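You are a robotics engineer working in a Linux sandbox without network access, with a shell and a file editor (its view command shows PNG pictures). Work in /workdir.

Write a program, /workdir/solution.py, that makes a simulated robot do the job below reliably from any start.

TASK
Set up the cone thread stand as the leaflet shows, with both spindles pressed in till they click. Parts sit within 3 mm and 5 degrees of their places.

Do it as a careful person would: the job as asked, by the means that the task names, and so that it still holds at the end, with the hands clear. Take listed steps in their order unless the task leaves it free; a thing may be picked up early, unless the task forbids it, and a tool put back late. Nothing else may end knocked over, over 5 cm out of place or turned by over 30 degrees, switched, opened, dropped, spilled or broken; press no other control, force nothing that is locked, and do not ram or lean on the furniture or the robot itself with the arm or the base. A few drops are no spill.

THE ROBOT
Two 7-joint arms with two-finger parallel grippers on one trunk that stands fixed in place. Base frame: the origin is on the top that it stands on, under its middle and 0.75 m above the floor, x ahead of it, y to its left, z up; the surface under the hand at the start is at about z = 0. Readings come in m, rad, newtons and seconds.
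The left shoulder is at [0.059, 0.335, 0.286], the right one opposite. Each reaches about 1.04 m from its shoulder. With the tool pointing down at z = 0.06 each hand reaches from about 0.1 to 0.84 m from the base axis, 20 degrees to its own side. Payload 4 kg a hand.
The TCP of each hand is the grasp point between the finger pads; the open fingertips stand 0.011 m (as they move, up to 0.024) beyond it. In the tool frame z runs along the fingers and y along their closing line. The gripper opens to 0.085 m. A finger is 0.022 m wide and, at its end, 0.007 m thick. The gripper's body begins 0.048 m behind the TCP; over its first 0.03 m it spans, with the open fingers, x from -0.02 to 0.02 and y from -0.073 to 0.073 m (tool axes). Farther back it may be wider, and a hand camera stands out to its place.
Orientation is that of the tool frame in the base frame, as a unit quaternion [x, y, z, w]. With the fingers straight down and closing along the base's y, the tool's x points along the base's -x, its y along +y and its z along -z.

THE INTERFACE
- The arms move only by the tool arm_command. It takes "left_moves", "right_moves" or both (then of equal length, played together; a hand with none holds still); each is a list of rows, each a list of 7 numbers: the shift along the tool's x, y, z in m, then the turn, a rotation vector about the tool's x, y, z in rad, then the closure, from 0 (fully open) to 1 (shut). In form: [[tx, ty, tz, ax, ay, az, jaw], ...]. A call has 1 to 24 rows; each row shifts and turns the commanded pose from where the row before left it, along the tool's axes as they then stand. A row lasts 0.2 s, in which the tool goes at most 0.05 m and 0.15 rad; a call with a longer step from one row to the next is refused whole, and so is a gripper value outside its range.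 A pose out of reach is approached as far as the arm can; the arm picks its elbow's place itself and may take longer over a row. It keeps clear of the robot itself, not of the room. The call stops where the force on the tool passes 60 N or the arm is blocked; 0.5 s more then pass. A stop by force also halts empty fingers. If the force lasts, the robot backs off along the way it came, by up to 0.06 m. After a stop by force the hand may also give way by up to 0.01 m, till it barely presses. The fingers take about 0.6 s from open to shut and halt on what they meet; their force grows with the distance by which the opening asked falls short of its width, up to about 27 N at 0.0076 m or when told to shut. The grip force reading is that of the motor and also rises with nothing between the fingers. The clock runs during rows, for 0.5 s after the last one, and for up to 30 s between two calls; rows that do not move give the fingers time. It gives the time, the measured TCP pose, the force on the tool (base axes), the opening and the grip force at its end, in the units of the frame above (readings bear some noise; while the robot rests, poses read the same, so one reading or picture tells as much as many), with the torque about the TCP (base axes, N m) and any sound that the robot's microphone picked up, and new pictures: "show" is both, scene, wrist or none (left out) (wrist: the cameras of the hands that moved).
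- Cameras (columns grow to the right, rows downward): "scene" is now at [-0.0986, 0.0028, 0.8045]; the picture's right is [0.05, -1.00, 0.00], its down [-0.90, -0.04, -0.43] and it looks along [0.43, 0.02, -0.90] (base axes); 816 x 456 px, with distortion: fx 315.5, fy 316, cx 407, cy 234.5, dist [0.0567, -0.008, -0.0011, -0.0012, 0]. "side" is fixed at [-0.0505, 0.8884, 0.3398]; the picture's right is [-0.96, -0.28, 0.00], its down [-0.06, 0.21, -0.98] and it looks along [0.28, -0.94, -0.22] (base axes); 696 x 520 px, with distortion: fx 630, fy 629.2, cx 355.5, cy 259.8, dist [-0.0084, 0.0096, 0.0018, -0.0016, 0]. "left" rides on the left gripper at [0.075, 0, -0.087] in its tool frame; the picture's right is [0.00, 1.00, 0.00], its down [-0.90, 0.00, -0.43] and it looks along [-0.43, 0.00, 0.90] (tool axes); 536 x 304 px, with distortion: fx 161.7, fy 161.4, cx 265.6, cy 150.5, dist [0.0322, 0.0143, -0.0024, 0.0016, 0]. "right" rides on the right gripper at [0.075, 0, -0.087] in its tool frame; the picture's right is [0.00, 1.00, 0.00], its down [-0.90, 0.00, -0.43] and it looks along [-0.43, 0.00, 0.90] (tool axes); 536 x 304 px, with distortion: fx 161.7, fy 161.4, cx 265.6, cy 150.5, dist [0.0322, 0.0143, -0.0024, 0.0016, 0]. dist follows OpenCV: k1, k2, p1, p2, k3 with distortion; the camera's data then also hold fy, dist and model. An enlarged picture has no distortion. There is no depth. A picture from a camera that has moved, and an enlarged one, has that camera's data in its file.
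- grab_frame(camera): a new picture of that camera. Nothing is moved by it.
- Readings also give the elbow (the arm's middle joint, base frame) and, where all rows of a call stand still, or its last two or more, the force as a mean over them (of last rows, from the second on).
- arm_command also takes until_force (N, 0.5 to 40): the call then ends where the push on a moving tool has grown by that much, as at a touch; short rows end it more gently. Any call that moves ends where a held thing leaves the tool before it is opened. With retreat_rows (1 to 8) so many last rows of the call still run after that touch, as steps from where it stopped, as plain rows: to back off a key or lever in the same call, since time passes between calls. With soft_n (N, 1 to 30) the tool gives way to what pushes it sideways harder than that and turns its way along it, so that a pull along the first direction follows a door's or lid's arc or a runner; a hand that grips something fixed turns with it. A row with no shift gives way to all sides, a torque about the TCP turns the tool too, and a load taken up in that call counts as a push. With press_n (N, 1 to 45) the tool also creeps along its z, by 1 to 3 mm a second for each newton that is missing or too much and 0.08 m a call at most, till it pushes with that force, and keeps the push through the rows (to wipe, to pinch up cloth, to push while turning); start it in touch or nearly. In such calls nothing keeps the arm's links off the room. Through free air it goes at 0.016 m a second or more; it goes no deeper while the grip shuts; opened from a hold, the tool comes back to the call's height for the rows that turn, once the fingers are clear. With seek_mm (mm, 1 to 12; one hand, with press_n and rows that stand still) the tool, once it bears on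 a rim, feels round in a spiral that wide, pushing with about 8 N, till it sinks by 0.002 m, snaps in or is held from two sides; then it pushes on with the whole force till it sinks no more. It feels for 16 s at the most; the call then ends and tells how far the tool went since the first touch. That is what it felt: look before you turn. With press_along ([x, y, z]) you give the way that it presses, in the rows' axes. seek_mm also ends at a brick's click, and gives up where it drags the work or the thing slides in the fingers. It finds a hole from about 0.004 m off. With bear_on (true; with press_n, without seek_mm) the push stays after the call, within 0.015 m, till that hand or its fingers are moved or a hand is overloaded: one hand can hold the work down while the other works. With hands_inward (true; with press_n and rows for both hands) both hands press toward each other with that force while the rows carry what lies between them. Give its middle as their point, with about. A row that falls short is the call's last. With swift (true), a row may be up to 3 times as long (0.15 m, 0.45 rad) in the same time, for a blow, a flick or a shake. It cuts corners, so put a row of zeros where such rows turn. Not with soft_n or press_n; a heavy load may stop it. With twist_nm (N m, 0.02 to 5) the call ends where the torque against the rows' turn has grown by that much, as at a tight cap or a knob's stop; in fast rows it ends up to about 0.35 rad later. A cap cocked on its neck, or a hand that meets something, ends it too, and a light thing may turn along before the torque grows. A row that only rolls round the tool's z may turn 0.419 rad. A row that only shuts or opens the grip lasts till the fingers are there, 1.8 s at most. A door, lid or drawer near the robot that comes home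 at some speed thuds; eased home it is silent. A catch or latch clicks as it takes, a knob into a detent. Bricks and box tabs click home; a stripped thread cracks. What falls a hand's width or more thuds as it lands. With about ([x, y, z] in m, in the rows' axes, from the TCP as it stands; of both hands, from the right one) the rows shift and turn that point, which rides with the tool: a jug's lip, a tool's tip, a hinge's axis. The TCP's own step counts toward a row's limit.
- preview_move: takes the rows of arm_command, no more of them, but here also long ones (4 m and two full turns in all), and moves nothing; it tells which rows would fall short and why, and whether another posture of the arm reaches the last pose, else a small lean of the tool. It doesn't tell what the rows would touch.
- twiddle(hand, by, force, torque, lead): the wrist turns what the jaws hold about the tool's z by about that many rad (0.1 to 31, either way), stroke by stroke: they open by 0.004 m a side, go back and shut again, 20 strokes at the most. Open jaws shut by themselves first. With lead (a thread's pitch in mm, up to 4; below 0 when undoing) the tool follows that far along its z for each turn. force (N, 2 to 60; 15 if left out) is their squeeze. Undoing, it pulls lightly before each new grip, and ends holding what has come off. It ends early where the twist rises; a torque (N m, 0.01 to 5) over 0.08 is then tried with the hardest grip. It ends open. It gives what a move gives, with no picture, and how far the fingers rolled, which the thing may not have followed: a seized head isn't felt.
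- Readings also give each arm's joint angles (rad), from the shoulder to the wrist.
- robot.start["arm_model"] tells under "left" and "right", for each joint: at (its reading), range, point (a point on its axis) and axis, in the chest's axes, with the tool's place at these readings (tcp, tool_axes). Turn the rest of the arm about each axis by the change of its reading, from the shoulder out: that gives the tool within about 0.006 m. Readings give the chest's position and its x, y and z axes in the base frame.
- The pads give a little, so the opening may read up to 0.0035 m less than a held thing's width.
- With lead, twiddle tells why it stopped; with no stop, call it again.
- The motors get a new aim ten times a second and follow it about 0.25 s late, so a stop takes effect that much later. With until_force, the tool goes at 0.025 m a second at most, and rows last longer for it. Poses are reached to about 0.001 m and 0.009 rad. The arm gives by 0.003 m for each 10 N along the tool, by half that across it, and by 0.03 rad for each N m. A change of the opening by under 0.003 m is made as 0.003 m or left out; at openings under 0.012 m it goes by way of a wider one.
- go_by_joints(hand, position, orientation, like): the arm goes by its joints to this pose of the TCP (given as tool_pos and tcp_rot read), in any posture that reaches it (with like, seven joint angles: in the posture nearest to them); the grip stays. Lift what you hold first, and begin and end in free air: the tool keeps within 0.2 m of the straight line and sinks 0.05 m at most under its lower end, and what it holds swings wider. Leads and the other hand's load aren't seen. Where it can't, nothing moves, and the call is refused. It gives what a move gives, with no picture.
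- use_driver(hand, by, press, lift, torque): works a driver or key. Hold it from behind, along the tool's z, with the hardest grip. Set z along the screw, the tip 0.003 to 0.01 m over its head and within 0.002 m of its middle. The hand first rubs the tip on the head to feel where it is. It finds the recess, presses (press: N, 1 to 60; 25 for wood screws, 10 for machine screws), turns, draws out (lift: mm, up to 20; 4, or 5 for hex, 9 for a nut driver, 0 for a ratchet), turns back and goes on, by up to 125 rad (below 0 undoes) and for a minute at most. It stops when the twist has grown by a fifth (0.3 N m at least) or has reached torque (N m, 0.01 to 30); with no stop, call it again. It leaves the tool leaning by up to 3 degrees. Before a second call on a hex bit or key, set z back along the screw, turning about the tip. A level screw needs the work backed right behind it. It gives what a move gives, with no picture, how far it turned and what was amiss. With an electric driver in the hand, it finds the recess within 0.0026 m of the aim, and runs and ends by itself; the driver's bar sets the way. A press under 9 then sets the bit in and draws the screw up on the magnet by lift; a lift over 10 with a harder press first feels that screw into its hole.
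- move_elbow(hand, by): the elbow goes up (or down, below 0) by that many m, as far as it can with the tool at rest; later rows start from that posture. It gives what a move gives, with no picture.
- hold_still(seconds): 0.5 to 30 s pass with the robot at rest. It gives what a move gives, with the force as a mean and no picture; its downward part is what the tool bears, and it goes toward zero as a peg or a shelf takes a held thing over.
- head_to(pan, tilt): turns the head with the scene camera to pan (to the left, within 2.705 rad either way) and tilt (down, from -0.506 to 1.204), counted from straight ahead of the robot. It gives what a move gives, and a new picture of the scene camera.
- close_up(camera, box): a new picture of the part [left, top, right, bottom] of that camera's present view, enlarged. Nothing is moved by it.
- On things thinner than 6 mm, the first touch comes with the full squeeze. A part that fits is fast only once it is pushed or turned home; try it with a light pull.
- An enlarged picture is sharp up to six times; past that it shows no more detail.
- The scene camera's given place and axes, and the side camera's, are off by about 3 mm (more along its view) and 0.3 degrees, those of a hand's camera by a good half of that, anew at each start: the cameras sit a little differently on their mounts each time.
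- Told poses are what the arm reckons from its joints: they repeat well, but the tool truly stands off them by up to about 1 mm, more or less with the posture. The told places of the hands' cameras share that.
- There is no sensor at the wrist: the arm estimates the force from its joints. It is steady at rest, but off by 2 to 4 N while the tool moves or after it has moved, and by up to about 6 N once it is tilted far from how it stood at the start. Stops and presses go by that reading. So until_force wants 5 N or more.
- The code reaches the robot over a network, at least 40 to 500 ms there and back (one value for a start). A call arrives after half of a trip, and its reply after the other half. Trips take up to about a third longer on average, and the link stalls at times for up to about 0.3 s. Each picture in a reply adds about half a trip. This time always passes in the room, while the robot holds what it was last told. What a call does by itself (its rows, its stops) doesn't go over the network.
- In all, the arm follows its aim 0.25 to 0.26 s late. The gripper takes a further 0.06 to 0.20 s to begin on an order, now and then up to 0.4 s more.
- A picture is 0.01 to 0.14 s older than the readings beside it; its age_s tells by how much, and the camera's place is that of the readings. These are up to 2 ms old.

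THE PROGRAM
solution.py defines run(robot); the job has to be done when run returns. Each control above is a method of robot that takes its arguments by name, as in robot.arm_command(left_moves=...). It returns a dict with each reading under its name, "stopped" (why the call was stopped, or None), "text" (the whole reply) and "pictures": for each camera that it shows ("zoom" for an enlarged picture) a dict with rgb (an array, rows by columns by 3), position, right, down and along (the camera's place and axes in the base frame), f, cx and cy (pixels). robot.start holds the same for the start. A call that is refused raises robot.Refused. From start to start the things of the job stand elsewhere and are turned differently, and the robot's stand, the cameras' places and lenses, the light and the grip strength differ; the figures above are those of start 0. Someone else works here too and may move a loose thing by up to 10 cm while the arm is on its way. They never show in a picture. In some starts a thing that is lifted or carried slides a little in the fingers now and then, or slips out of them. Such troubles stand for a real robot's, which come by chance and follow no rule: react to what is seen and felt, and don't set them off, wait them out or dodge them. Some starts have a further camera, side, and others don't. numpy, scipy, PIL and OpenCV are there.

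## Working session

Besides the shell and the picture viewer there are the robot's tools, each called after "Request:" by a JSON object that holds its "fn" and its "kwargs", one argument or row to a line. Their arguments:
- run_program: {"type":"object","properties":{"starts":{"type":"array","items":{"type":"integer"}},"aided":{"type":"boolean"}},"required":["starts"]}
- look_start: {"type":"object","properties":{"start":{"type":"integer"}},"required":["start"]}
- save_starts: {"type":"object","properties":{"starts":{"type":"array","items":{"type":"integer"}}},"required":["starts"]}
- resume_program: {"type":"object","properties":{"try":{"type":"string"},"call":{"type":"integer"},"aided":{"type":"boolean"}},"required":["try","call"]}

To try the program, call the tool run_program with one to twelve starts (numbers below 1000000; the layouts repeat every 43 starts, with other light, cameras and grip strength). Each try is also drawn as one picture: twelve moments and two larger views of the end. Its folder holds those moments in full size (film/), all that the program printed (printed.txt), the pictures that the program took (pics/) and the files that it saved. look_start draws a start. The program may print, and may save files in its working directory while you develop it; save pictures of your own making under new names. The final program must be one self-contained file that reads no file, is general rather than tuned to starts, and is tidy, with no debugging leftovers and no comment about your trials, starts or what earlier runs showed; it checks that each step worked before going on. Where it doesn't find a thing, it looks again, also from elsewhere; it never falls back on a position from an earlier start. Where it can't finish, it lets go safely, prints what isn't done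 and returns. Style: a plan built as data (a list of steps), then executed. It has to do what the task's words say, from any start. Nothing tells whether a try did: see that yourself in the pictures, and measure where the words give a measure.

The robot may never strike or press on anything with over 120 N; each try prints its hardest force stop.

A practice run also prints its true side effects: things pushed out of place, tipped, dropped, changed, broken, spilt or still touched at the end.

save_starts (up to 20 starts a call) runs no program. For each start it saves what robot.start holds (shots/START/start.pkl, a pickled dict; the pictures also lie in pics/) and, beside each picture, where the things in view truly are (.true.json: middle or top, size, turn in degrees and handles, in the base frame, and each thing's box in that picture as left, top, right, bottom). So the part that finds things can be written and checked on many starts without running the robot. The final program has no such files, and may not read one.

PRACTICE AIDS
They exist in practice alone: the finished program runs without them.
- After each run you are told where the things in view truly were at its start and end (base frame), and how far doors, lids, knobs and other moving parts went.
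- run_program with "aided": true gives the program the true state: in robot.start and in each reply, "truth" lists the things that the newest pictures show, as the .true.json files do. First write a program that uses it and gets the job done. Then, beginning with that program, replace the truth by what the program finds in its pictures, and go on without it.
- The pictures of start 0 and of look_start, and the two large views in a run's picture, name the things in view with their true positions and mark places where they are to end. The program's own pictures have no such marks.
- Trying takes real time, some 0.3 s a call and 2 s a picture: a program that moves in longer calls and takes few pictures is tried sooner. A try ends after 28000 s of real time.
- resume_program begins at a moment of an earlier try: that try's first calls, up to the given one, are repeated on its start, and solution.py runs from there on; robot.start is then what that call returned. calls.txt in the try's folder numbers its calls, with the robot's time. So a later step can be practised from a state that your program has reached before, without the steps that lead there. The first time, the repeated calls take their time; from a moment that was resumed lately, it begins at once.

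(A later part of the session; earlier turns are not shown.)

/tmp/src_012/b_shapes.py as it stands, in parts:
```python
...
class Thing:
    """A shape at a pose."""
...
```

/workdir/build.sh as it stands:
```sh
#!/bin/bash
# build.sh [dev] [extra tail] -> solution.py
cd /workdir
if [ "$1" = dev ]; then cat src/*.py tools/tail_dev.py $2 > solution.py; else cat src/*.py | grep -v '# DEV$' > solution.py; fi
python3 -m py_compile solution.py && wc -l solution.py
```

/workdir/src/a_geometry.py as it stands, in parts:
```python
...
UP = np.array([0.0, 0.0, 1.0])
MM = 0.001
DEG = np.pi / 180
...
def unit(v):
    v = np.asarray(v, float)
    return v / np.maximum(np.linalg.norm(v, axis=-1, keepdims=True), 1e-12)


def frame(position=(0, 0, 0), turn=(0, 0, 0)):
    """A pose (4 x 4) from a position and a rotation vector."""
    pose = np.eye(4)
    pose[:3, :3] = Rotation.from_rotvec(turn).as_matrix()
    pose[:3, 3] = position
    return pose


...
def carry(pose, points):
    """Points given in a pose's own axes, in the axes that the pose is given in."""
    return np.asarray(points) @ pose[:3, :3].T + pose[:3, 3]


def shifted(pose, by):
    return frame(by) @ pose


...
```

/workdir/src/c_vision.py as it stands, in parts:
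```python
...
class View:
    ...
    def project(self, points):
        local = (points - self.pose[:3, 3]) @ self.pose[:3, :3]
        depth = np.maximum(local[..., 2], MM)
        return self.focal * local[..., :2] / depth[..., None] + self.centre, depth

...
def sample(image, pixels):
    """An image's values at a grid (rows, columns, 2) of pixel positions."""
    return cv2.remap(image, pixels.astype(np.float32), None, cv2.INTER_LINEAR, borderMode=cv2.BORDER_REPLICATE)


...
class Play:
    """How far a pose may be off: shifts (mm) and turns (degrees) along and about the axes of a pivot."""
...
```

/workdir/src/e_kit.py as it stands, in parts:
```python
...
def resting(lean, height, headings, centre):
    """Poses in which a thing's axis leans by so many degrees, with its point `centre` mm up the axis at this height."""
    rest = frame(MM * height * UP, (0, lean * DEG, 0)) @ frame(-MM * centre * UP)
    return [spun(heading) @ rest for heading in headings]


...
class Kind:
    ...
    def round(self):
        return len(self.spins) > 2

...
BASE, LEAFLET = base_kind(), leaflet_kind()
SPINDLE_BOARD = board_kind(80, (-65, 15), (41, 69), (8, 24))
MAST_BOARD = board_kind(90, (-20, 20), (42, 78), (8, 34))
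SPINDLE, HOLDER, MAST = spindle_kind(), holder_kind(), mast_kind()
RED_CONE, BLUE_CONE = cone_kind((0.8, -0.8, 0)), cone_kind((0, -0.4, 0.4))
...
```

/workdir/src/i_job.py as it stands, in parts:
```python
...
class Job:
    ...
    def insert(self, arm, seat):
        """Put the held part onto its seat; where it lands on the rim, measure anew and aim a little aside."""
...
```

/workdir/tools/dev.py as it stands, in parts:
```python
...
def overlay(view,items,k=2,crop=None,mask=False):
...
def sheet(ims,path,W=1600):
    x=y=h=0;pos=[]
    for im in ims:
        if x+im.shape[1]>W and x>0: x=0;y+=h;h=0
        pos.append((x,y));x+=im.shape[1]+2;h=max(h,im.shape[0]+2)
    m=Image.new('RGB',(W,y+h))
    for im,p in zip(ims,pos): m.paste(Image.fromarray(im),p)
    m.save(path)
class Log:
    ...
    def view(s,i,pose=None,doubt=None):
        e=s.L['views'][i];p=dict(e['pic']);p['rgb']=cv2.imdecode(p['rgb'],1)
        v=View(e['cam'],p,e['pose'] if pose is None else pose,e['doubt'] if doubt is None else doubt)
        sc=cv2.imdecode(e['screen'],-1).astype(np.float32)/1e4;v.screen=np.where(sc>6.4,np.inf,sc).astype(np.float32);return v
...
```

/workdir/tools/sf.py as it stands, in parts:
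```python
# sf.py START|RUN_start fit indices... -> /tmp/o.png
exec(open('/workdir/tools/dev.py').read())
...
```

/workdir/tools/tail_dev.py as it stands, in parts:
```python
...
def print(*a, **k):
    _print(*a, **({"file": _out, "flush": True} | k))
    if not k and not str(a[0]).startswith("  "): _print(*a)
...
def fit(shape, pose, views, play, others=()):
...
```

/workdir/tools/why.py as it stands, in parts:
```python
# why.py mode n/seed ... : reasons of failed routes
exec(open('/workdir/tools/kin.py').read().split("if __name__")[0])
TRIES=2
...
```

```bash
cd /workdir && cp /tmp/exp.py tools/exp_drop.py && ./build.sh dev && cat > /tmp/d1.py <<'E'
import sys; sys.path.insert(0,'/workdir/tools')
from dev import *
ims=[]
for s in (1,3,9,10,13,19,22,26):
    L=Log(f'016_start{s}')
    for j,d in enumerate(L.L['drops']):
        print(s,j,d['name'],np.round(d['last'][:3,3],2),[(t['centre'],t['tilt'],t['yaw']) for t in d['t']],d['over'],d['around'],d.get('close'))
        if d['name']=='spindle' and d['t']:
            for i in d['close']:
                v=L.view(i); c=np.array(d['t'][0]['centre']); p,dep=v.project(c); r=int(0.06*v.focal/dep)
                im=cv2.getRectSubPix(v.rgb.astype(np.uint8),(2*r,2*r),tuple(map(float,p)))
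                im=cv2.resize(im,(190,190),interpolation=cv2.INTER_AREA)
                cv2.putText(im,f'{s}.{j} {v.camera}{i} {v.focal/dep/1000:.1f}',(2,12),0,0.4,(255,255,0))
                ims.append(im)
sheet(ims,'/tmp/o.png',1540)
E
python3 /tmp/d1.py
```

```text
1832 solution.py
1 0 spindle [0.51 0.16 0.13] [([0.423, 0.189, 0.009], 82, -67.0)] [45, 46, 47, 48] [49, 50] [51, 52, 53, 54]
1 1 spindle [0.38 0.1  0.12] [([0.435, 0.195, 0.015], 85, -146.0)] [59, 60, 61, 62] [63, 64] [65, 66, 67, 68]
1 2 mast [ 0.35 -0.15  0.08] [([0.355, -0.09, 0.049], 71, -83.0)] [75, 76, 77, 78] [79, 80] [81, 82, 83, 84]
3 0 spindle [0.31 0.11 0.14] [([0.332, 0.115, 0.004], 90, -42.0)] [47, 48, 49, 50] [51, 52] [53, 54, 55, 56]
3 1 spindle [0.4  0.06 0.16] [([0.349, 0.118, 0.004], 90, -34.0)] [61, 62, 63, 64] [65, 66] [67, 68, 69, 70]
3 2 holder [0.3  0.08 0.09] [([0.315, 0.147, 0.019], 0, -86.0)] [75, 76, 77, 78] [79, 80] [81, 82, 83, 84]
3 3 mast [ 0.3  -0.01  0.11] [([0.377, -0.169, 0.013], 90, -154.0)] [89, 90, 91, 92] [93, 94] [95, 96, 97, 98]
9 0 spindle [0.31 0.12 0.13] [([0.347, 0.144, 0.01], 99, 180.0)] [33, 34, 35, 36] [37, 38] [39, 40, 41, 42]
9 1 spindle [0.5  0.16 0.14] [([0.374, 0.217, 0.012], 90, -81.0)] [47, 48, 49, 50] [51, 52] [53, 54, 55, 56]
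9 2 mast [ 0.29 -0.01  0.13] [([0.208, -0.121, 0.006], 89, 116.0)] [64, 65, 66, 67] [68, 69] [70, 71, 72, 73]
10 0 spindle [0.31 0.09 0.11] [([0.341, 0.108, 0.004], 90, 175.0)] [33, 34, 35, 36] [37, 38] [39, 40, 41, 42]
10 1 spindle [0.29 0.16 0.12] [([0.3, 0.186, 0.012], 90, -42.0)] [47, 48, 49, 50] [51, 52] [53, 54, 55, 56]
10 2 holder [0.21 0.02 0.1 ] [([0.219, 0.145, 0.02], 124, -60.0)] [61, 62, 63, 64] [65, 66] [67, 68, 69, 70]
10 3 mast [ 0.27 -0.1   0.11] [([0.258, -0.034, 0.025], 90, -140.0)] [75, 76, 77, 78] [79, 80] [81, 82, 83, 84]
13 0 spindle [0.49 0.17 0.12] [([0.373, 0.2, 0.012], 90, -68.0)] [33, 34, 35, 36] [37, 38] [39, 40, 41, 42]
13 1 spindle [0.23 0.02 0.1 ] [([0.267, 0.031, 0.024], 90, 176.0)] [47, 48, 49, 50] [51, 52] [53, 54, 55, 56]
13 2 holder [0.27 0.06 0.13] [([0.295, 0.122, 0.017], 103, -20.0)] [61, 62, 63, 64] [65, 66] [67, 68, 69, 70]
13 3 mast [0.28 0.15 0.15] [([0.287, -0.077, 0.01], 88, 158.0)] [75, 76, 77, 78] [79, 80] [81, 82, 83, 84]
19 0 spindle [0.51 0.16 0.13] [([0.423, 0.189, 0.009], 82, -67.0)] [45, 46, 47, 48] [49, 50] [51, 52, 53, 54]
19 1 spindle [0.38 0.1  0.12] [([0.435, 0.195, 0.015], 85, -146.0)] [59, 60, 61, 62] [63, 64] [65, 66, 67, 68]
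19 2 mast [ 0.35 -0.15  0.08] [([0.355, -0.09, 0.049], 71, -83.0)] [75, 76, 77, 78] [79, 80] [81, 82, 83, 84]
22 0 spindle [0.21 0.05 0.09] [([0.092, 0.14, 0.004], 90, 160.0)] [47, 48, 49, 50] [51, 52] [53, 54, 55, 56]
22 1 spindle [0.39 0.22 0.12] [([0.4, 0.197, 0.004], 90, -179.0)] [61, 62, 63, 64] [65, 66] [67, 68, 69, 70]
22 2 holder [0.21 0.03 0.11] [([0.263, 0.094, 0.017], 103, 170.0)] [75, 76, 77, 78] [79, 80] [81, 82, 83, 84]
22 3 mast [ 0.29 -0.03  0.11] [([0.21, -0.097, 0.035], 74, -171.0)] [89, 90, 91, 92] [93, 94] [95, 96, 97, 98]
26 0 spindle [0.42 0.04 0.11] [([0.418, 0.116, 0.004], 90, -97.0)] [33, 34, 35, 36] [37, 38] [39, 40, 41, 42]
26 1 spindle [0.49 0.09 0.13] [([0.375, 0.139, 0.004], 90, -82.0)] [47, 48, 49, 50] [51, 52] [53, 54, 55, 56]
26 2 holder [0.33 0.01 0.16] [([0.315, 0.1, 0.017], 103, -77.0)] [61, 62, 63, 64] [65, 66] [67, 68, 69, 70]
26 3 mast [ 0.28 -0.09  0.1 ] [([0.196, -0.16, 0.013], 93, -65.0)] [75, 76, 77, 78] [79, 80] [81, 82, 83, 84]
```

View /tmp/o.png

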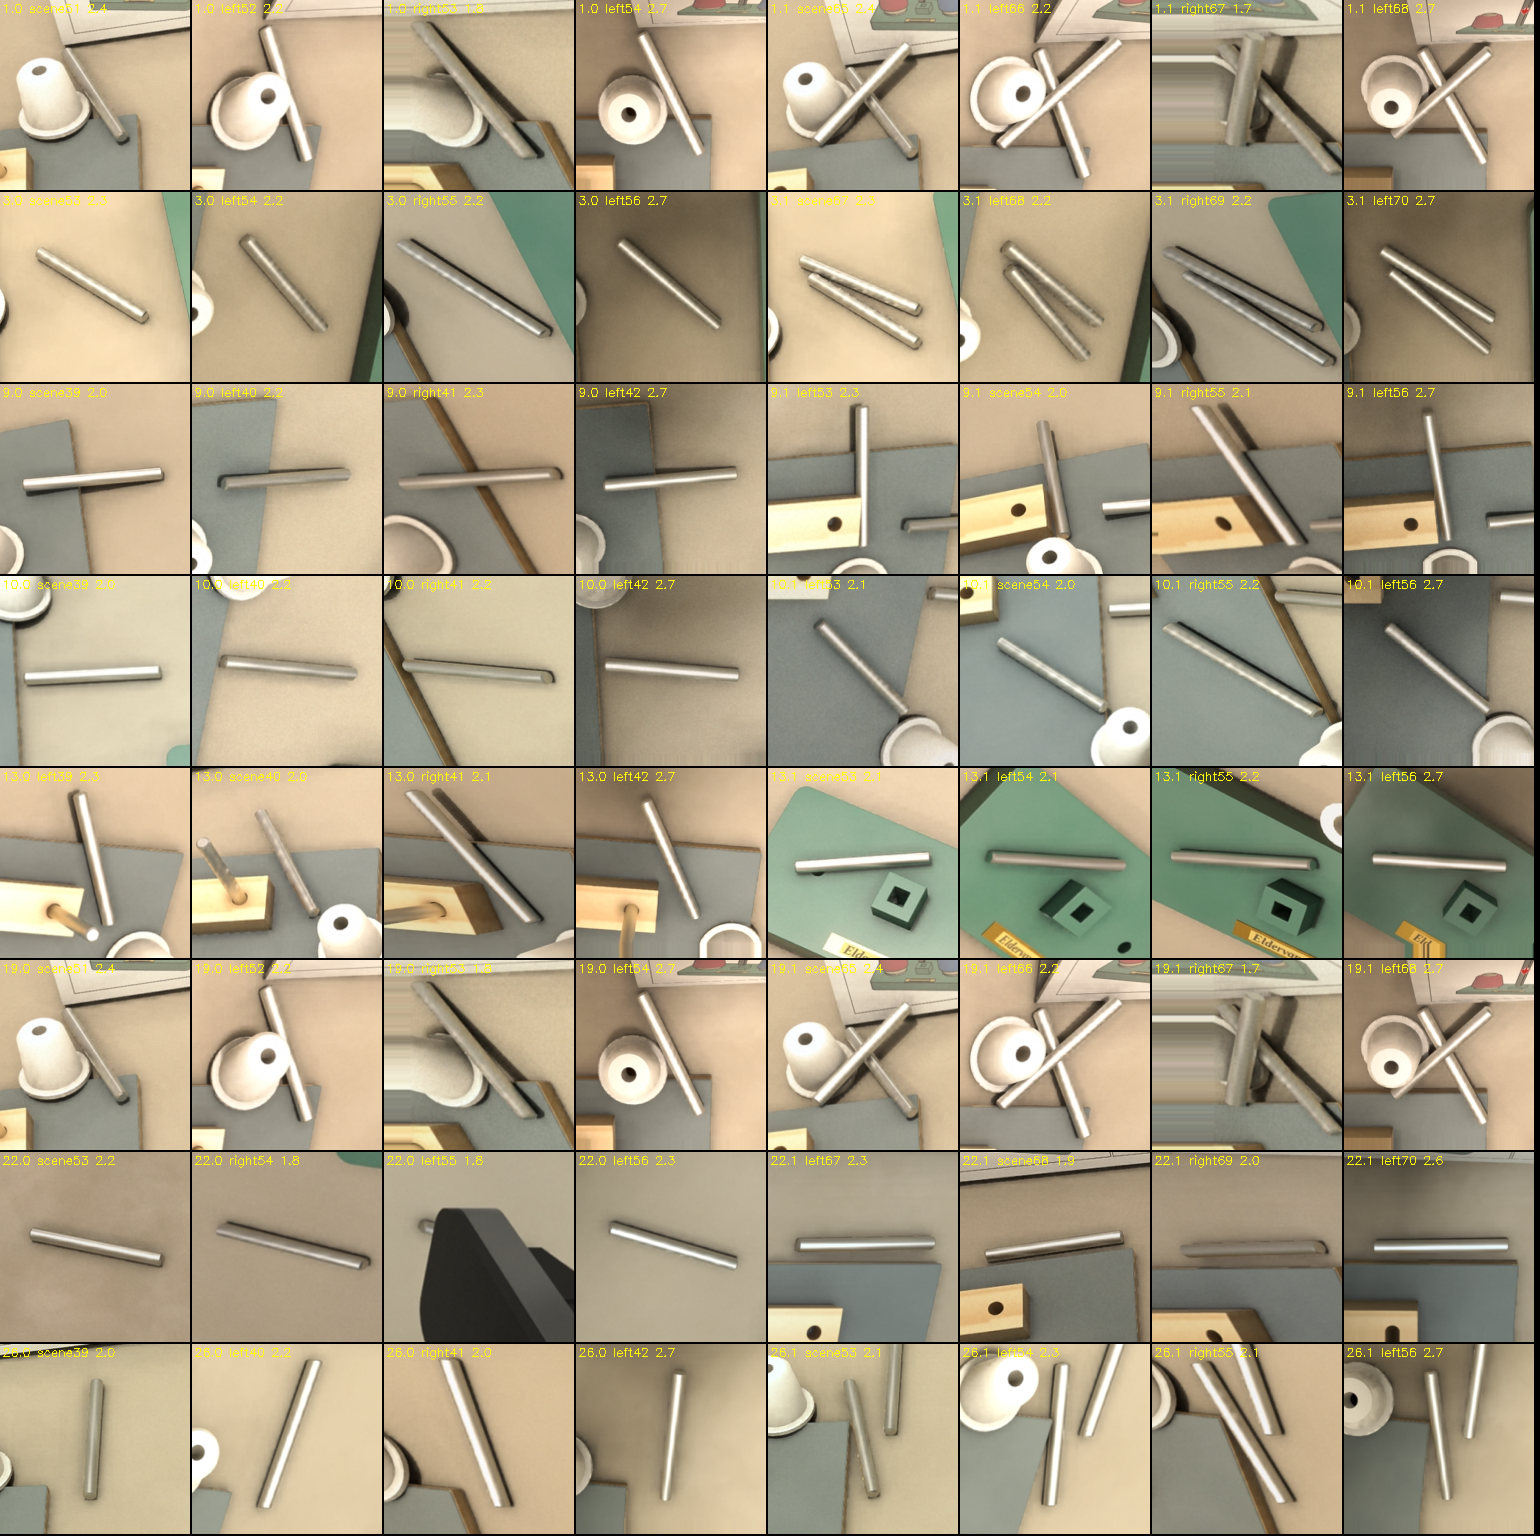

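```bash
cd /workdir && cat > /tmp/d2.py <<'E'
import sys; sys.path.insert(0,'/workdir/tools')
from dev import *
KN={'leaflet':LEAFLET,'base':BASE,'spindle board':SPINDLE_BOARD,'mast board':MAST_BOARD,'mast':MAST,'spindle':SPINDLE,'red cone':RED_CONE,'blue cone':BLUE_CONE,'holder':HOLDER}
ims=[];GT={}
for s in (1,3,9,10,13,22,26):
    L=Log(f'016_start{s}')
    for j,d in enumerate(L.L['drops']):
        if d['name']!='spindle' or not d['t']: continue
        t=d['t'][0];c=np.array(t['centre']);vs=[L.view(i) for i in d['close']]
        # heading by oriented gradient energy
        best=None
        for h in np.arange(0,360,2)*DEG:
            P=shifted(resting(t['tilt'],0,[h],42.5)[0],c)
            sc=0
            for v in vs[-1:]+vs[:1]:
                a=carry(P,MM*np.linspace(5,80,38)[:,None]*UP);px,dep=v.project(a);n=unit(px[-1]-px[0])[::-1]*[1,-1]
                st=sample(np.log(v.rgb.mean(2)+25),px[:,None]+np.linspace(-5,5,21)[:,None]*n*(v.focal/dep.mean()*MM))
                sc+=np.abs(np.diff(np.median(st,0))).sum()
            if best is None or sc>best[0]: best=(sc,P)
        P=best[1];GT[s,j]=P
        oth=[Thing(KN[n].shape,p) for n,p in d['known'] if KN[n].grips]
        out=[]
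        for sub in (vs[:2],vs[:3],vs[-1:],[vs[-1],vs[0]]):
            m=fit(SPINDLE.shape,P,sub,Play((4,)*3,(6,6,0),P@frame(42.5*MM*UP)),oth)
            out.append('q%.2f %s'%(m.quality,np.round((carry(m.pose,42.5*MM*UP)-c)*1000).astype(int)))
        print(s,j,' | '.join(out))
        m=fit(SPINDLE.shape,P,vs,Play((4,)*3,(6,6,0),P@frame(42.5*MM*UP)),oth)
        print('     ',m.agreed)
        for v in vs: ims.append(overlay(v,[(SPINDLE.shape,m.pose,(255,0,255))],1,12))
pickle.dump(GT,open('/tmp/gt.pkl','wb'))
sheet(ims,'/tmp/o.png',1540)
E
python3 /tmp/d2.py
```

```text
1 0 q0.76 [0 2 1] | q0.75 [0 1 0] | q0.79 [1 0 2] | q0.71 [1 1 2]
      [0.619 0.872 0.744 0.79 ]
1 1 q0.74 [-1  0  2] | q0.71 [ 1 -1  2] | q0.85 [-1  0  0] | q0.72 [0 0 0]
      [0.637 0.93  0.679 0.837]
3 0 q0.92 [1 2 0] | q0.87 [0 1 0] | q0.74 [ 0  0 -1] | q0.86 [1 1 1]
      [0.939 0.885 0.916 0.771]
3 1 q0.72 [-3  3  2] | q0.74 [-2  2  1] | q0.75 [ 0 -1 -1] | q0.84 [1 0 0]
      [0.923 0.708 0.817 0.746]
9 0 q0.85 [ 0  0 -1] | q0.81 [ 0  0 -1] | q0.83 [-1 -1 -2] | q0.84 [0 1 0]
      [0.873 0.821 0.766 0.833]
9 1 q0.74 [0 0 0] | q0.74 [ 0  0 -2] | q0.53 [-2  1 -1] | q0.64 [ 0  0 -1]
      [0.737 0.737 0.798 0.564]
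10 0 q0.83 [ 1 -1 -4] | q0.87 [0 0 0] | q0.80 [ 0 -1 -7] | q0.82 [ 0  0 -6]
      [0.858 0.798 0.938 0.745]
10 1 q0.70 [-2  1  1] | q0.71 [-1  2 -1] | q0.63 [2 0 4] | q0.55 [-1  0 -1]
      [0.491 0.902 0.785 0.587]
13 0 q0.76 [1 0 1] | q0.75 [1 1 0] | q0.65 [ 0 -1 -1] | q0.73 [ 1  0 -1]
      [0.808 0.725 0.708 0.734]
13 1 q0.80 [0 0 0] | q0.78 [1 1 0] | q0.83 [-3  0 -6] | q0.79 [-1 -1 -2]
      [0.767 0.849 0.708 0.765]
22 0 q0.95 [-1 -2 -1] | q0.95 [-1 -2 -2] | q0.93 [-1 -2 -4] | q0.95 [ 0 -1  0]
      [0.947 0.963 0.787 0.93 ]
22 1 q0.84 [2 0 0] | q0.81 [ 0 -1 -2] | q0.80 [ 0 -1 -7] | q0.77 [ 1 -2 -4]
      [0.745 0.914 0.69  0.756]
26 0 q0.94 [1 0 2] | q0.90 [1 0 1] | q0.61 [-1  0 -1] | q0.75 [1 0 0]
      [0.89  0.977 0.819 0.554]
26 1 q0.77 [1 0 2] | q0.80 [2 0 1] | q0.68 [ 0  0 -2] | q0.68 [1 0 0]
      [0.591 0.906 0.793 0.66 ]
```

View /tmp/o.png

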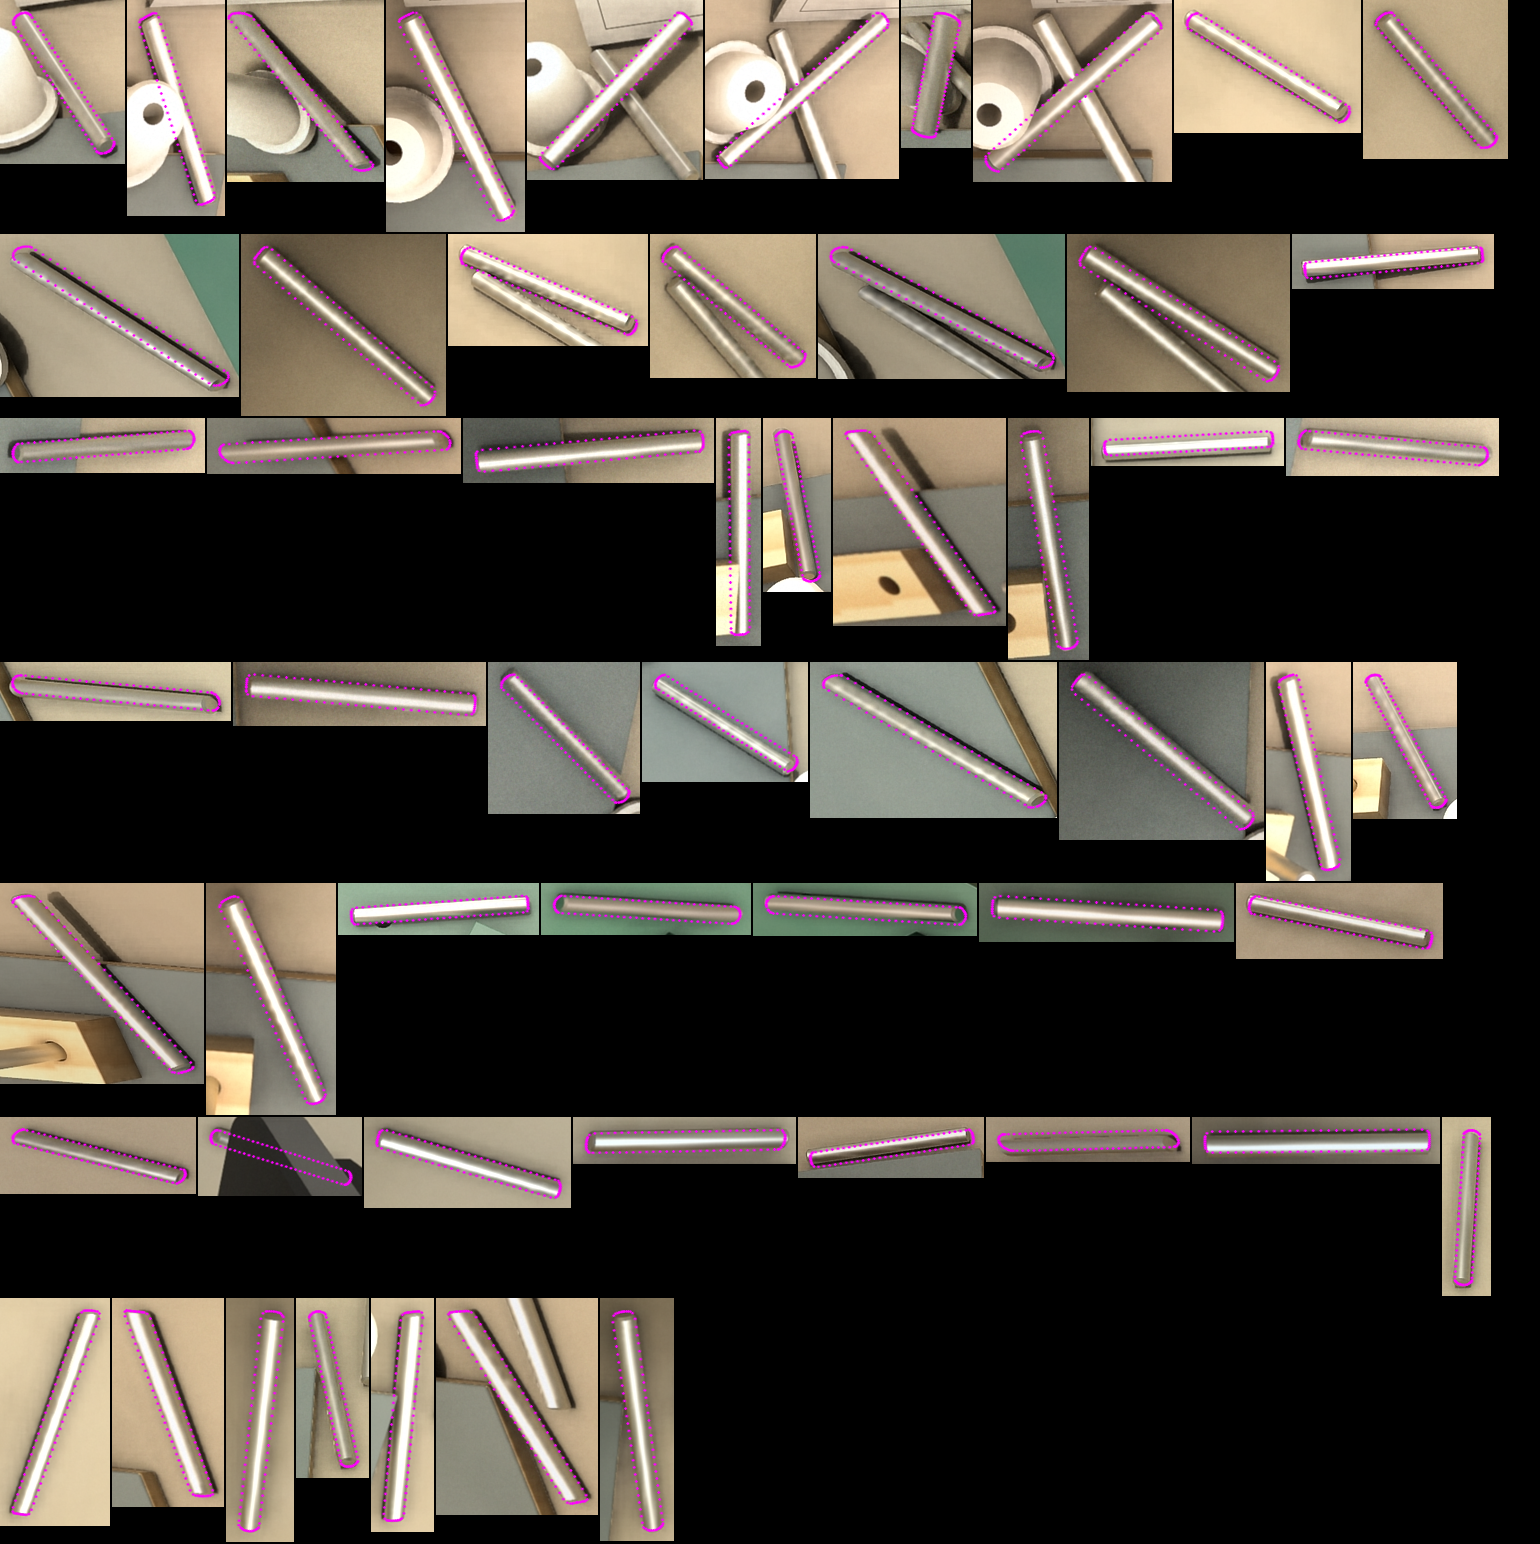

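```bash
cd /workdir && cat > /tmp/d1.py <<'E'
import sys; sys.path.insert(0,'/workdir/tools')
from dev import *
ims=[]
for s in (1,3,9,10,13,22,26):
    L=Log(f'016_start{s}')
    for j,d in enumerate(L.L['drops']):
        if d['name']=='mast' and d['t']:
            for i in [d['close'][0],d['close'][1],d['close'][-1]]:
                v=L.view(i); c=np.array(d['t'][0]['centre']); p,dep=v.project(c); r=int(0.14*v.focal/dep)
                im=cv2.getRectSubPix(v.rgb.astype(np.uint8),(2*r,2*r),tuple(map(float,p)))
                im=cv2.resize(im,(255,255),interpolation=cv2.INTER_AREA)
                cv2.putText(im,f'{s}.{j} {v.camera}{i} {v.focal/dep/1000:.1f}',(2,12),0,0.4,(255,255,0))
                ims.append(im)
sheet(ims,'/tmp/o.png',1550)
E
python3 /tmp/d1.py
```

```text
(no output)
```

View /tmp/o.png

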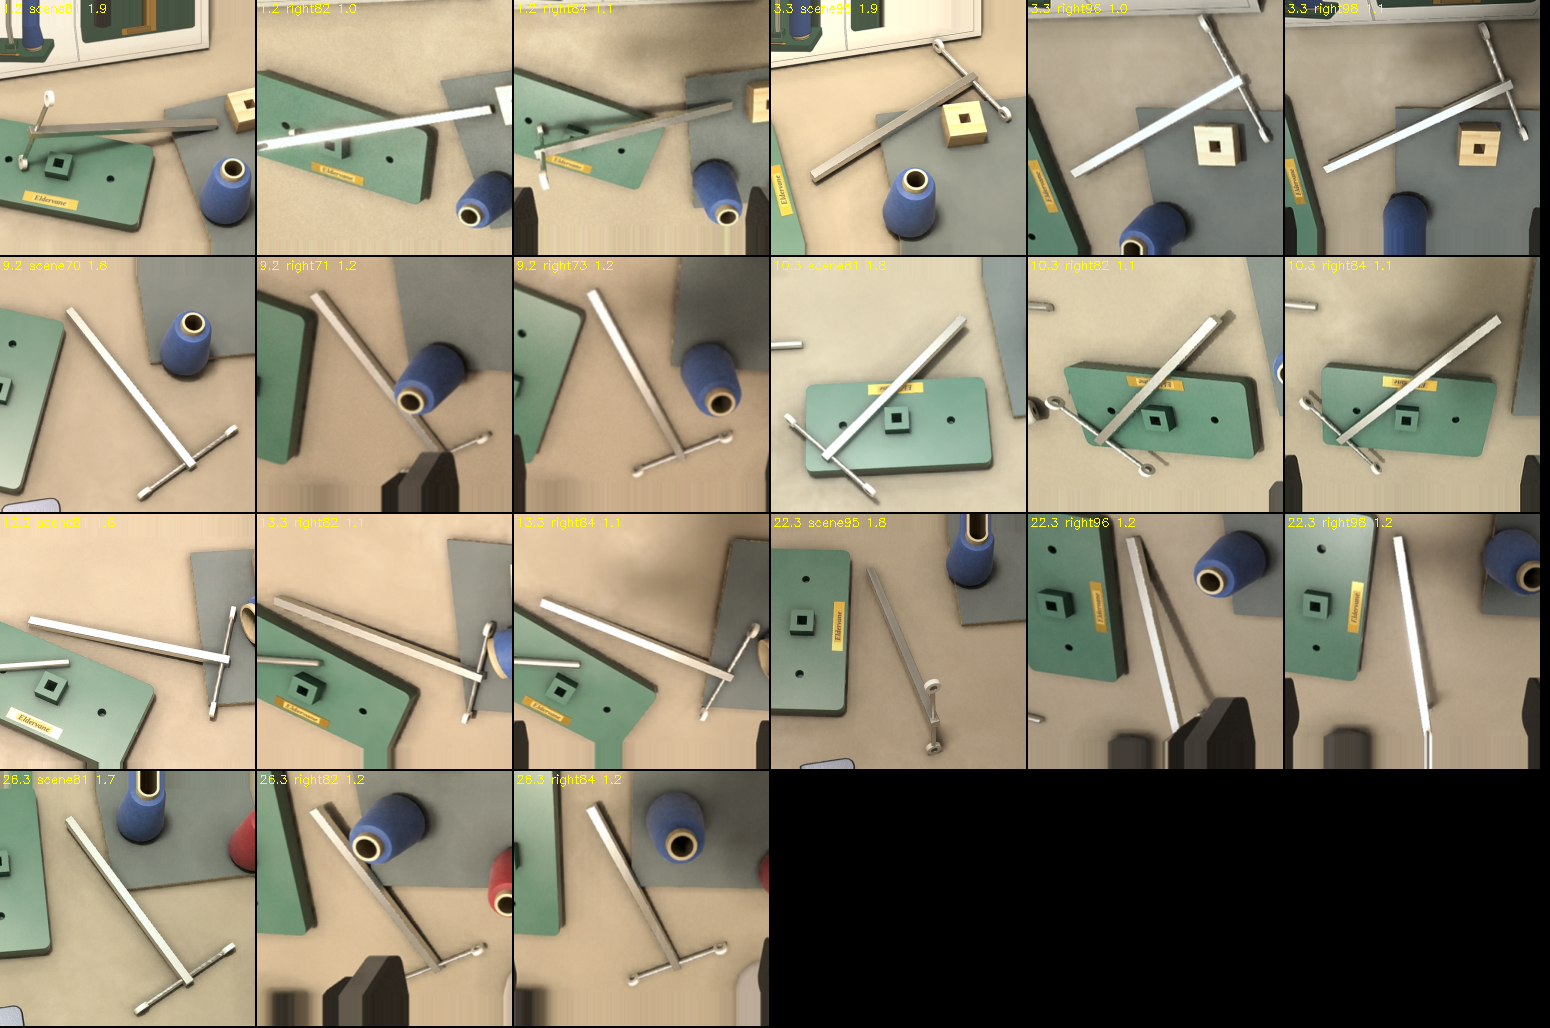

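```bash
cd /workdir && cat src/a_geometry.py src/b_shapes.py | grep -v '^$' | head -190; cat tools/sub.py
```

```text
import functools
import itertools
import re
from dataclasses import dataclass
import cv2
import numpy as np
from scipy.ndimage import gaussian_filter1d, maximum_filter1d
from scipy.spatial.transform import Rotation
HANDS = ("left", "right")
UP = np.array([0.0, 0.0, 1.0])
MM = 0.001
DEG = np.pi / 180
WIDE_OPEN = 85
# ---------------------------------------------------------------- geometry
def unit(v):
    v = np.asarray(v, float)
    return v / np.maximum(np.linalg.norm(v, axis=-1, keepdims=True), 1e-12)
def frame(position=(0, 0, 0), turn=(0, 0, 0)):
    """A pose (4 x 4) from a position and a rotation vector."""
    pose = np.eye(4)
    pose[:3, :3] = Rotation.from_rotvec(turn).as_matrix()
    pose[:3, 3] = position
    return pose
def spun(yaw):
    return frame(turn=yaw * UP)
def inverse(pose):
    back = np.eye(4)
    back[:3, :3] = pose[:3, :3].T
    back[:3, 3] = -pose[:3, 3] @ pose[:3, :3]
    return back
def carry(pose, points):
    """Points given in a pose's own axes, in the axes that the pose is given in."""
    return np.asarray(points) @ pose[:3, :3].T + pose[:3, 3]
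def shifted(pose, by):
    return frame(by) @ pose
def at_height(pose, height):
    return shifted(pose, (height - pose[2, 3]) * UP)
def turn_between(a, b):
    """The rotation vector, in a's axes, that turns pose a into pose b."""
    return Rotation.from_matrix(a[:3, :3].T @ b[:3, :3]).as_rotvec()
def apart(a, b):
    """Distance and angle between two poses."""
    return np.linalg.norm(a[:3, 3] - b[:3, 3]), np.linalg.norm(turn_between(a, b))
def blend(a, b, share):
    pose = a @ frame(turn=share * turn_between(a, b))
    pose[:3, 3] += share * (b[:3, 3] - a[:3, 3])
    return pose
def lean_of(pose):
    return float(np.arccos(np.clip(pose[2, 2], -1, 1)))
def yaw_of(pose):
    return float(np.arctan2(pose[1, 0], pose[0, 0]))
def circle(count):
    return np.arange(count) * 2 * np.pi / count
def line(start, end, stride):
    """Poses after start up to end, at most a stride (m) and four times that (rad) apart."""
    distance, angle = apart(start, end)
    count = max(1, int(np.ceil(max(distance / stride, angle / min(4 * stride, 0.14)))))
    return [blend(start, end, (index + 1) / count) for index in range(count)]
# ---------------------------------------------------------------- shapes of the things
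class Shape:
    """A rigid thing: solids for distances and lines of sight, edge samples for its outline."""
    SPACING = 3 * MM
    def __init__(self, tone=None):
        self.tone = None if tone is None else np.array(tone, np.float32)
        self.solids = []
        self.hulls = []
        self.edges = np.zeros((0, 4, 3))
        self.sharp = np.zeros(0, bool)
        self.length = np.zeros(0)
        self.toned = np.zeros(0, bool)
        self.balls = np.zeros((0, 4))
    def body(self, profile, half=(0, 0), at=(0, 0, 0), turn=(0, 0, 0), sharp=(0, -1), toned=True):
        """Add a rectangle of these half sides, widened at each height by the profile's (radius, z); in mm."""
        profile, half, place = MM * np.array(profile, float), MM * np.array(half), frame(MM * np.array(at), turn)
        rings = np.array([self.ring(half, radius, z, profile[:, 0].max() > 0) for radius, z in profile])
        around = np.roll(rings, -1, 1) - rings
        rise = np.diff(rings, axis=0)
        faces = unit(np.cross(around[1:] + around[:-1], rise))
        cap = np.broadcast_to(UP, faces[:1].shape)
        normals = np.concatenate([-cap, faces, cap])
        creases = {index % len(rings) for index in sharp}
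        for k, ring in enumerate(rings):
            self.lines(place, ring, around[k], normals[k], normals[k + 1], k in creases, toned)
        for k, face in enumerate(faces):
            self.lines(place, rings[k], rise[k], face, np.roll(face, 1, 0), len(face) == 4, toned)
        for k, ((r0, z0), (r1, z1)) in enumerate(zip(profile, profile[1:])):
            if z1 > z0:
                self.solids.append((inverse(place), half, r0, r1, z0, z1))
                self.hulls.append(carry(place, rings[k:k + 2].reshape(-1, 3)))
                self.fill(place, half, r0, r1, z0, z1)
        return self
    def block(self, x, y, z, **more):
        """Add a box from its ranges along x, y and z in mm."""
        return self.body([(0, z[0]), (0, z[1])], half=(np.ptp(x) / 2, np.ptp(y) / 2),
                         at=(np.mean(x), np.mean(y), 0), **more)
    def mark(self, at, radius=0, half=(0, 0), facing=1):
        """Add the outline of a hole or label on a level face; in mm."""
        ring = self.ring(MM * np.array(half), MM * radius, 0, radius > 0)
        normal = np.broadcast_to(facing * UP, ring.shape)
        self.lines(frame(MM * np.array(at)), ring, np.roll(ring, -1, 0) - ring, normal, normal, True, False)
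        return self
    @staticmethod
    def ring(half, radius, z, rounded):
        angles = circle(48 if rounded else 4) + (np.pi / 48 if rounded else np.pi / 4)
        outward = np.stack([np.cos(angles), np.sin(angles)], 1)
        return np.column_stack([np.sign(outward) * half + radius * outward, np.full(len(angles), z)])
    def lines(self, place, starts, spans, faces_a, faces_b, sharp, toned):
        lengths = np.linalg.norm(spans, axis=1)
        counts = np.ceil(lengths / self.SPACING).astype(int)
        line = np.repeat(np.arange(len(counts)), counts)
        share = np.concatenate([(np.arange(count) + 0.5) / count for count in counts])
        samples = np.stack([starts[line] + share[:, None] * spans[line], unit(spans[line]),
                            faces_a[line], faces_b[line]], 1) @ place[:3, :3].T
        samples[:, 0] += place[:3, 3]
        self.edges = np.concatenate([self.edges, samples])
        self.sharp = np.append(self.sharp, np.full(len(line), sharp))
        self.toned = np.append(self.toned, np.full(len(line), toned))
        self.length = np.append(self.length, lengths[line] / counts[line])
    def fill(self, place, half, r0, r1, z0, z1):
        """Add balls (x, y, z, radius) that stand in for a solid when it moves among others."""
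        sides = np.array([*(half + min(r0, r1)), (z1 - z0) / 2])
        radius = max(sides.min(), 2 * MM)
        grids = [np.linspace(radius - side, side - radius, int(np.ceil(2 * (side - radius) / max(radius, 6 * MM))) + 1)
                 if side > radius else [0.0] for side in sides]
        centres = np.array(list(itertools.product(*grids))) + (z0 + z1) / 2 * UP
        slack = np.linalg.norm(np.maximum(np.abs(centres[:, :2]) - half, 0), axis=1) - max(r0, r1)
        centres = centres[slack <= 0]
        self.balls = np.concatenate([self.balls, np.column_stack([carry(place, centres), [radius] * len(centres)])])
    def distance(self, points):
        """Signed distance of points, given in the shape's own axes."""
        nearest = np.inf
        for back, half, r0, r1, z0, z1 in self.solids:
            x, y, z = np.moveaxis(carry(back, points), -1, 0)
            dx, dy = np.abs(x) - half[0], np.abs(y) - half[1]
            side = np.hypot(np.maximum(dx, 0), np.maximum(dy, 0)) + np.minimum(np.maximum(dx, dy), 0)
            side -= r0 + (r1 - r0) * np.clip((z - z0) / (z1 - z0), 0, 1)
            end = np.maximum(z0 - z, z - z1)
            outside = np.hypot(np.maximum(side, 0), np.maximum(end, 0))
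            nearest = np.minimum(nearest, outside + np.minimum(np.maximum(side, end), 0))
        return nearest
@dataclass(eq=False)
class Thing:
    """A shape at a pose."""
    shape: Shape
    pose: np.ndarray
    def distance(self, points):
        return self.shape.distance(carry(inverse(self.pose), points))
def sub(p,*pairs):
    p='/workdir/'+p;s=open(p).read()
    for a,b in pairs:
        assert s.count(a)==1,(p,a,s.count(a))
        s=s.replace(a,b)
    open(p,'w').write(s)
def between(p,a,b,new):
    p='/workdir/'+p;s=open(p).read();i=s.index(a);j=s.index(b,i) if b else len(s);open(p,'w').write(s[:i]+new+s[j:])
```

```bash
cd /workdir && cat src/f_rig.py | grep -v '^$'
```

```text
# ---------------------------------------------------------------- the robot
RELEASE = 20                # mm by which the fingers open to let go
TOUCH = 7                   # N
class Trouble(Exception):
    """Something went otherwise than planned; the step can be tried anew."""
class Arm:
    """One arm: its newest readings, and the part that it holds (`hold` is that part's pose in the tool's axes)."""
    def __init__(self, name, start):
        chest = frame(start["chest position"], Rotation.from_matrix(np.transpose(start["chest axes"])).as_rotvec())
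        self.name = name
        self.chain = Chain(start["arm_model"][name], chest)
        self.side = np.sign(self.chain.shoulder[1])
        self.column = rod(self.chain.shoulder * [1, 1, 0], self.chain.shoulder, 50)
        self.asked = WIDE_OPEN
        self.part = self.hold = self.gripped = None
        self.read(start)
    def read(self, reply):
        self.pose = frame(reply[f"{self.name}_tool_pos"], Rotation.from_quat(reply[f"{self.name}_tcp_rot"]).as_rotvec())
        self.joints = np.array(reply[f"{self.name}_joint angles"])
        self.opening = reply[f"{self.name}_grip_width"] / MM
        if self.part:
            self.part.pose = self.pose @ self.hold
    def body(self, joints=None):
        """The arm's solids from the table to the fingers; the wrist, which bears the camera, comes last."""
        points, _, tool = (each[0] for each in self.chain.forward(self.joints if joints is None else joints))
        tool = self.pose if joints is None else tool
        return [self.column, rod(points[1], points[3], 56), rod(points[3], points[5], 50),
                Thing(fingers(round(self.opening)), tool), Thing(WRIST, tool)]
class Camera:
    """A camera's lens, where it is said to sit, and by how much that has been found to be off (`mend`)."""
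    def __init__(self, name, picture, arm=None):
        self.name, self.arm = name, arm
        self.lens = np.array([[picture["f"], 0, picture["cx"]], [0, picture.get("fy", picture["f"]), picture["cy"]],
                              [0, 0, 1]], float)
        self.dist = np.array(picture.get("dist", np.zeros(5)), float)
        self.size = np.array(picture["rgb"].shape[1::-1])
        self.mount = (inverse(arm.pose) if arm else frame()) @ self.told(picture)
        self.mend = frame()
        self.doubt = 2 * MM if arm else 6 * MM
    @staticmethod
    def told(picture):
        axes = np.transpose([picture["right"], picture["down"], picture["along"]])
        return frame(picture["position"], Rotation.from_matrix(axes).as_rotvec())
    @property
    def pose(self):
        return (self.arm.pose if self.arm else frame()) @ self.mount @ self.mend
    def box(self, points):
        """The part of the picture to enlarge so as to show these points, or None where they are out of it."""
        local = carry(inverse(self.pose), points)
        local = local[local[:, 2] > 0.02]
        if not len(local):
            return None
        flat = np.clip(local / local[:, 2:], -2, 2)
        pixels = cv2.projectPoints(flat, np.zeros(3), np.zeros(3), self.lens, self.dist)[0][:, 0]
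        low, high = np.clip([pixels.min(0), pixels.max(0)], 0, self.size)
        if (high - low).min() < 4:
            return None
        span = self.size * max(((high - low) / self.size).max(), 1 / 6)
        low = np.clip((low + high - span) / 2, 0, self.size - span)
        return [int(round(edge)) for edge in (*low, *(low + span))]
class Rig:
    """The robot's controls, in terms of poses."""
    def __init__(self, robot):
        self.robot = robot
        self.arms = [Arm(name, robot.start) for name in HANDS]
        pictures = robot.start["pictures"]
        self.scene = Camera("scene", pictures["scene"])
        self.cameras = {arm: Camera(arm.name, pictures[arm.name], arm) for arm in self.arms}
        self.head = [HEAD_FOOT, rod(0.08 * UP, self.scene.pose[:3, 3] * [1, 0, 0.85] - [0.04, 0, 0], 26)]
        self.clicked = False
    def other(self, arm):
        return self.arms[1 - self.arms.index(arm)]
    def call(self, control, **arguments):
        try:
            reply = getattr(self.robot, control)(**arguments)
        except self.robot.Refused as refusal:
            raise Trouble(f"{control} was refused: {refusal}") from refusal
        if "left_tool_pos" in reply:
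            for arm in self.arms:
                arm.read(reply)
        self.clicked |= bool(re.search(r"heard:.*(snap|click)", reply["text"]))
        return reply
    def turn_head(self, pan, tilt):
        self.scene.mount = Camera.told(self.call("head_to", pan=pan, tilt=tilt)["pictures"]["scene"])
    def look(self, camera, points, margin=0.0):
        """An enlarged view of some points and a margin round them, or None if the camera doesn't face them."""
        box = camera.box((np.asarray(points)[:, None] + margin * np.vstack([np.eye(3), -np.eye(3)])).reshape(-1, 3))
        if box is None:
            return None
        picture = self.call("close_up", camera=camera.name, box=box)["pictures"]["zoom"]
        view = View(camera, picture, Camera.told(picture) @ camera.mend, camera.doubt)
        view.screen = view.screened([HEAD_FOOT] + [solid for arm in self.arms
                                                   for solid in arm.body()[:-1 if arm is camera.arm else None]])
        return view
    def calibrate(self, arm):
        """Find how a hand's camera sits, from where it sees the open fingers."""
        camera = self.cameras[arm]
        view = self.look(camera, carry(arm.pose, OPEN_PADS.edges[OPEN_PADS.edges[:, 0, 2] > -0.015, 0]), 5 * MM)
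        view.screen[:], view.doubt = np.inf, 0
        match = fit(OPEN_PADS, arm.pose, [view], Play((2, 2, 2), (0.1, 0.1, 0.1), arm.pose))
        if match.quality > 0.45:
            camera.mend = camera.mend @ inverse(view.pose) @ arm.pose @ inverse(match.pose) @ view.pose
            camera.doubt = MM
    @staticmethod
    def rows(arm, poses):
        return [[*(inverse(a) @ b)[:3, 3].tolist(), *turn_between(a, b).tolist(), 1 - arm.asked / WIDE_OPEN]
                for a, b in zip([arm.pose, *poses], poses)]
    def reaches(self, arm, poses):
        """Whether the robot expects to get through a path without falling short."""
        picks = np.unique(np.linspace(0, len(poses) - 1, 24).round().astype(int))
        reply = self.call("preview_move", **{f"{arm.name}_moves": self.rows(arm, [poses[index] for index in picks])})
        return "every row is in reach" in reply["text"]
    def play(self, arm, poses, **options):
        """Take the tool through poses, a row each; tells whether a touch ended the move (with until_force)."""
        rows = self.rows(arm, poses)
        for first in range(0, len(rows), 24):
            reply = self.call("arm_command", **{f"{arm.name}_moves": rows[first:first + 24]}, **options)
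            stopped = reply["stopped"] or ""
            if arm.part and ("left the tool" in stopped or arm.opening < arm.asked + 2):
                part, arm.part = arm.part, None
                part.known = False
                self.set_fingers(arm, arm.gripped + RELEASE)
                raise Trouble(f"the {part.name} slipped out of the fingers")
            if stopped and options:
                return True
            if stopped or "out of reach" in reply["text"]:
                raise Trouble(f"the {arm.name} arm fell short: {stopped or 'out of reach'}")
        return False
    def go(self, arm, target, stride=0.03, **options):
        return self.play(arm, line(arm.pose, target, stride), **options)
    def feel(self, arm, target, stride, force=TOUCH):
        """Go toward a target till something is touched; tells whether it was."""
        return self.go(arm, target, stride, until_force=force)
    def seek(self, arm):
        """Feel round for the hole on whose rim the held part stands."""
        self.play(arm, [arm.pose] * 2, press_n=8, seek_mm=4, press_along=(-UP @ arm.pose[:3, :3]).tolist())
    def set_fingers(self, arm, opening):
        arm.asked = float(np.clip(opening, 0, WIDE_OPEN))
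        self.play(arm, [arm.pose])
```

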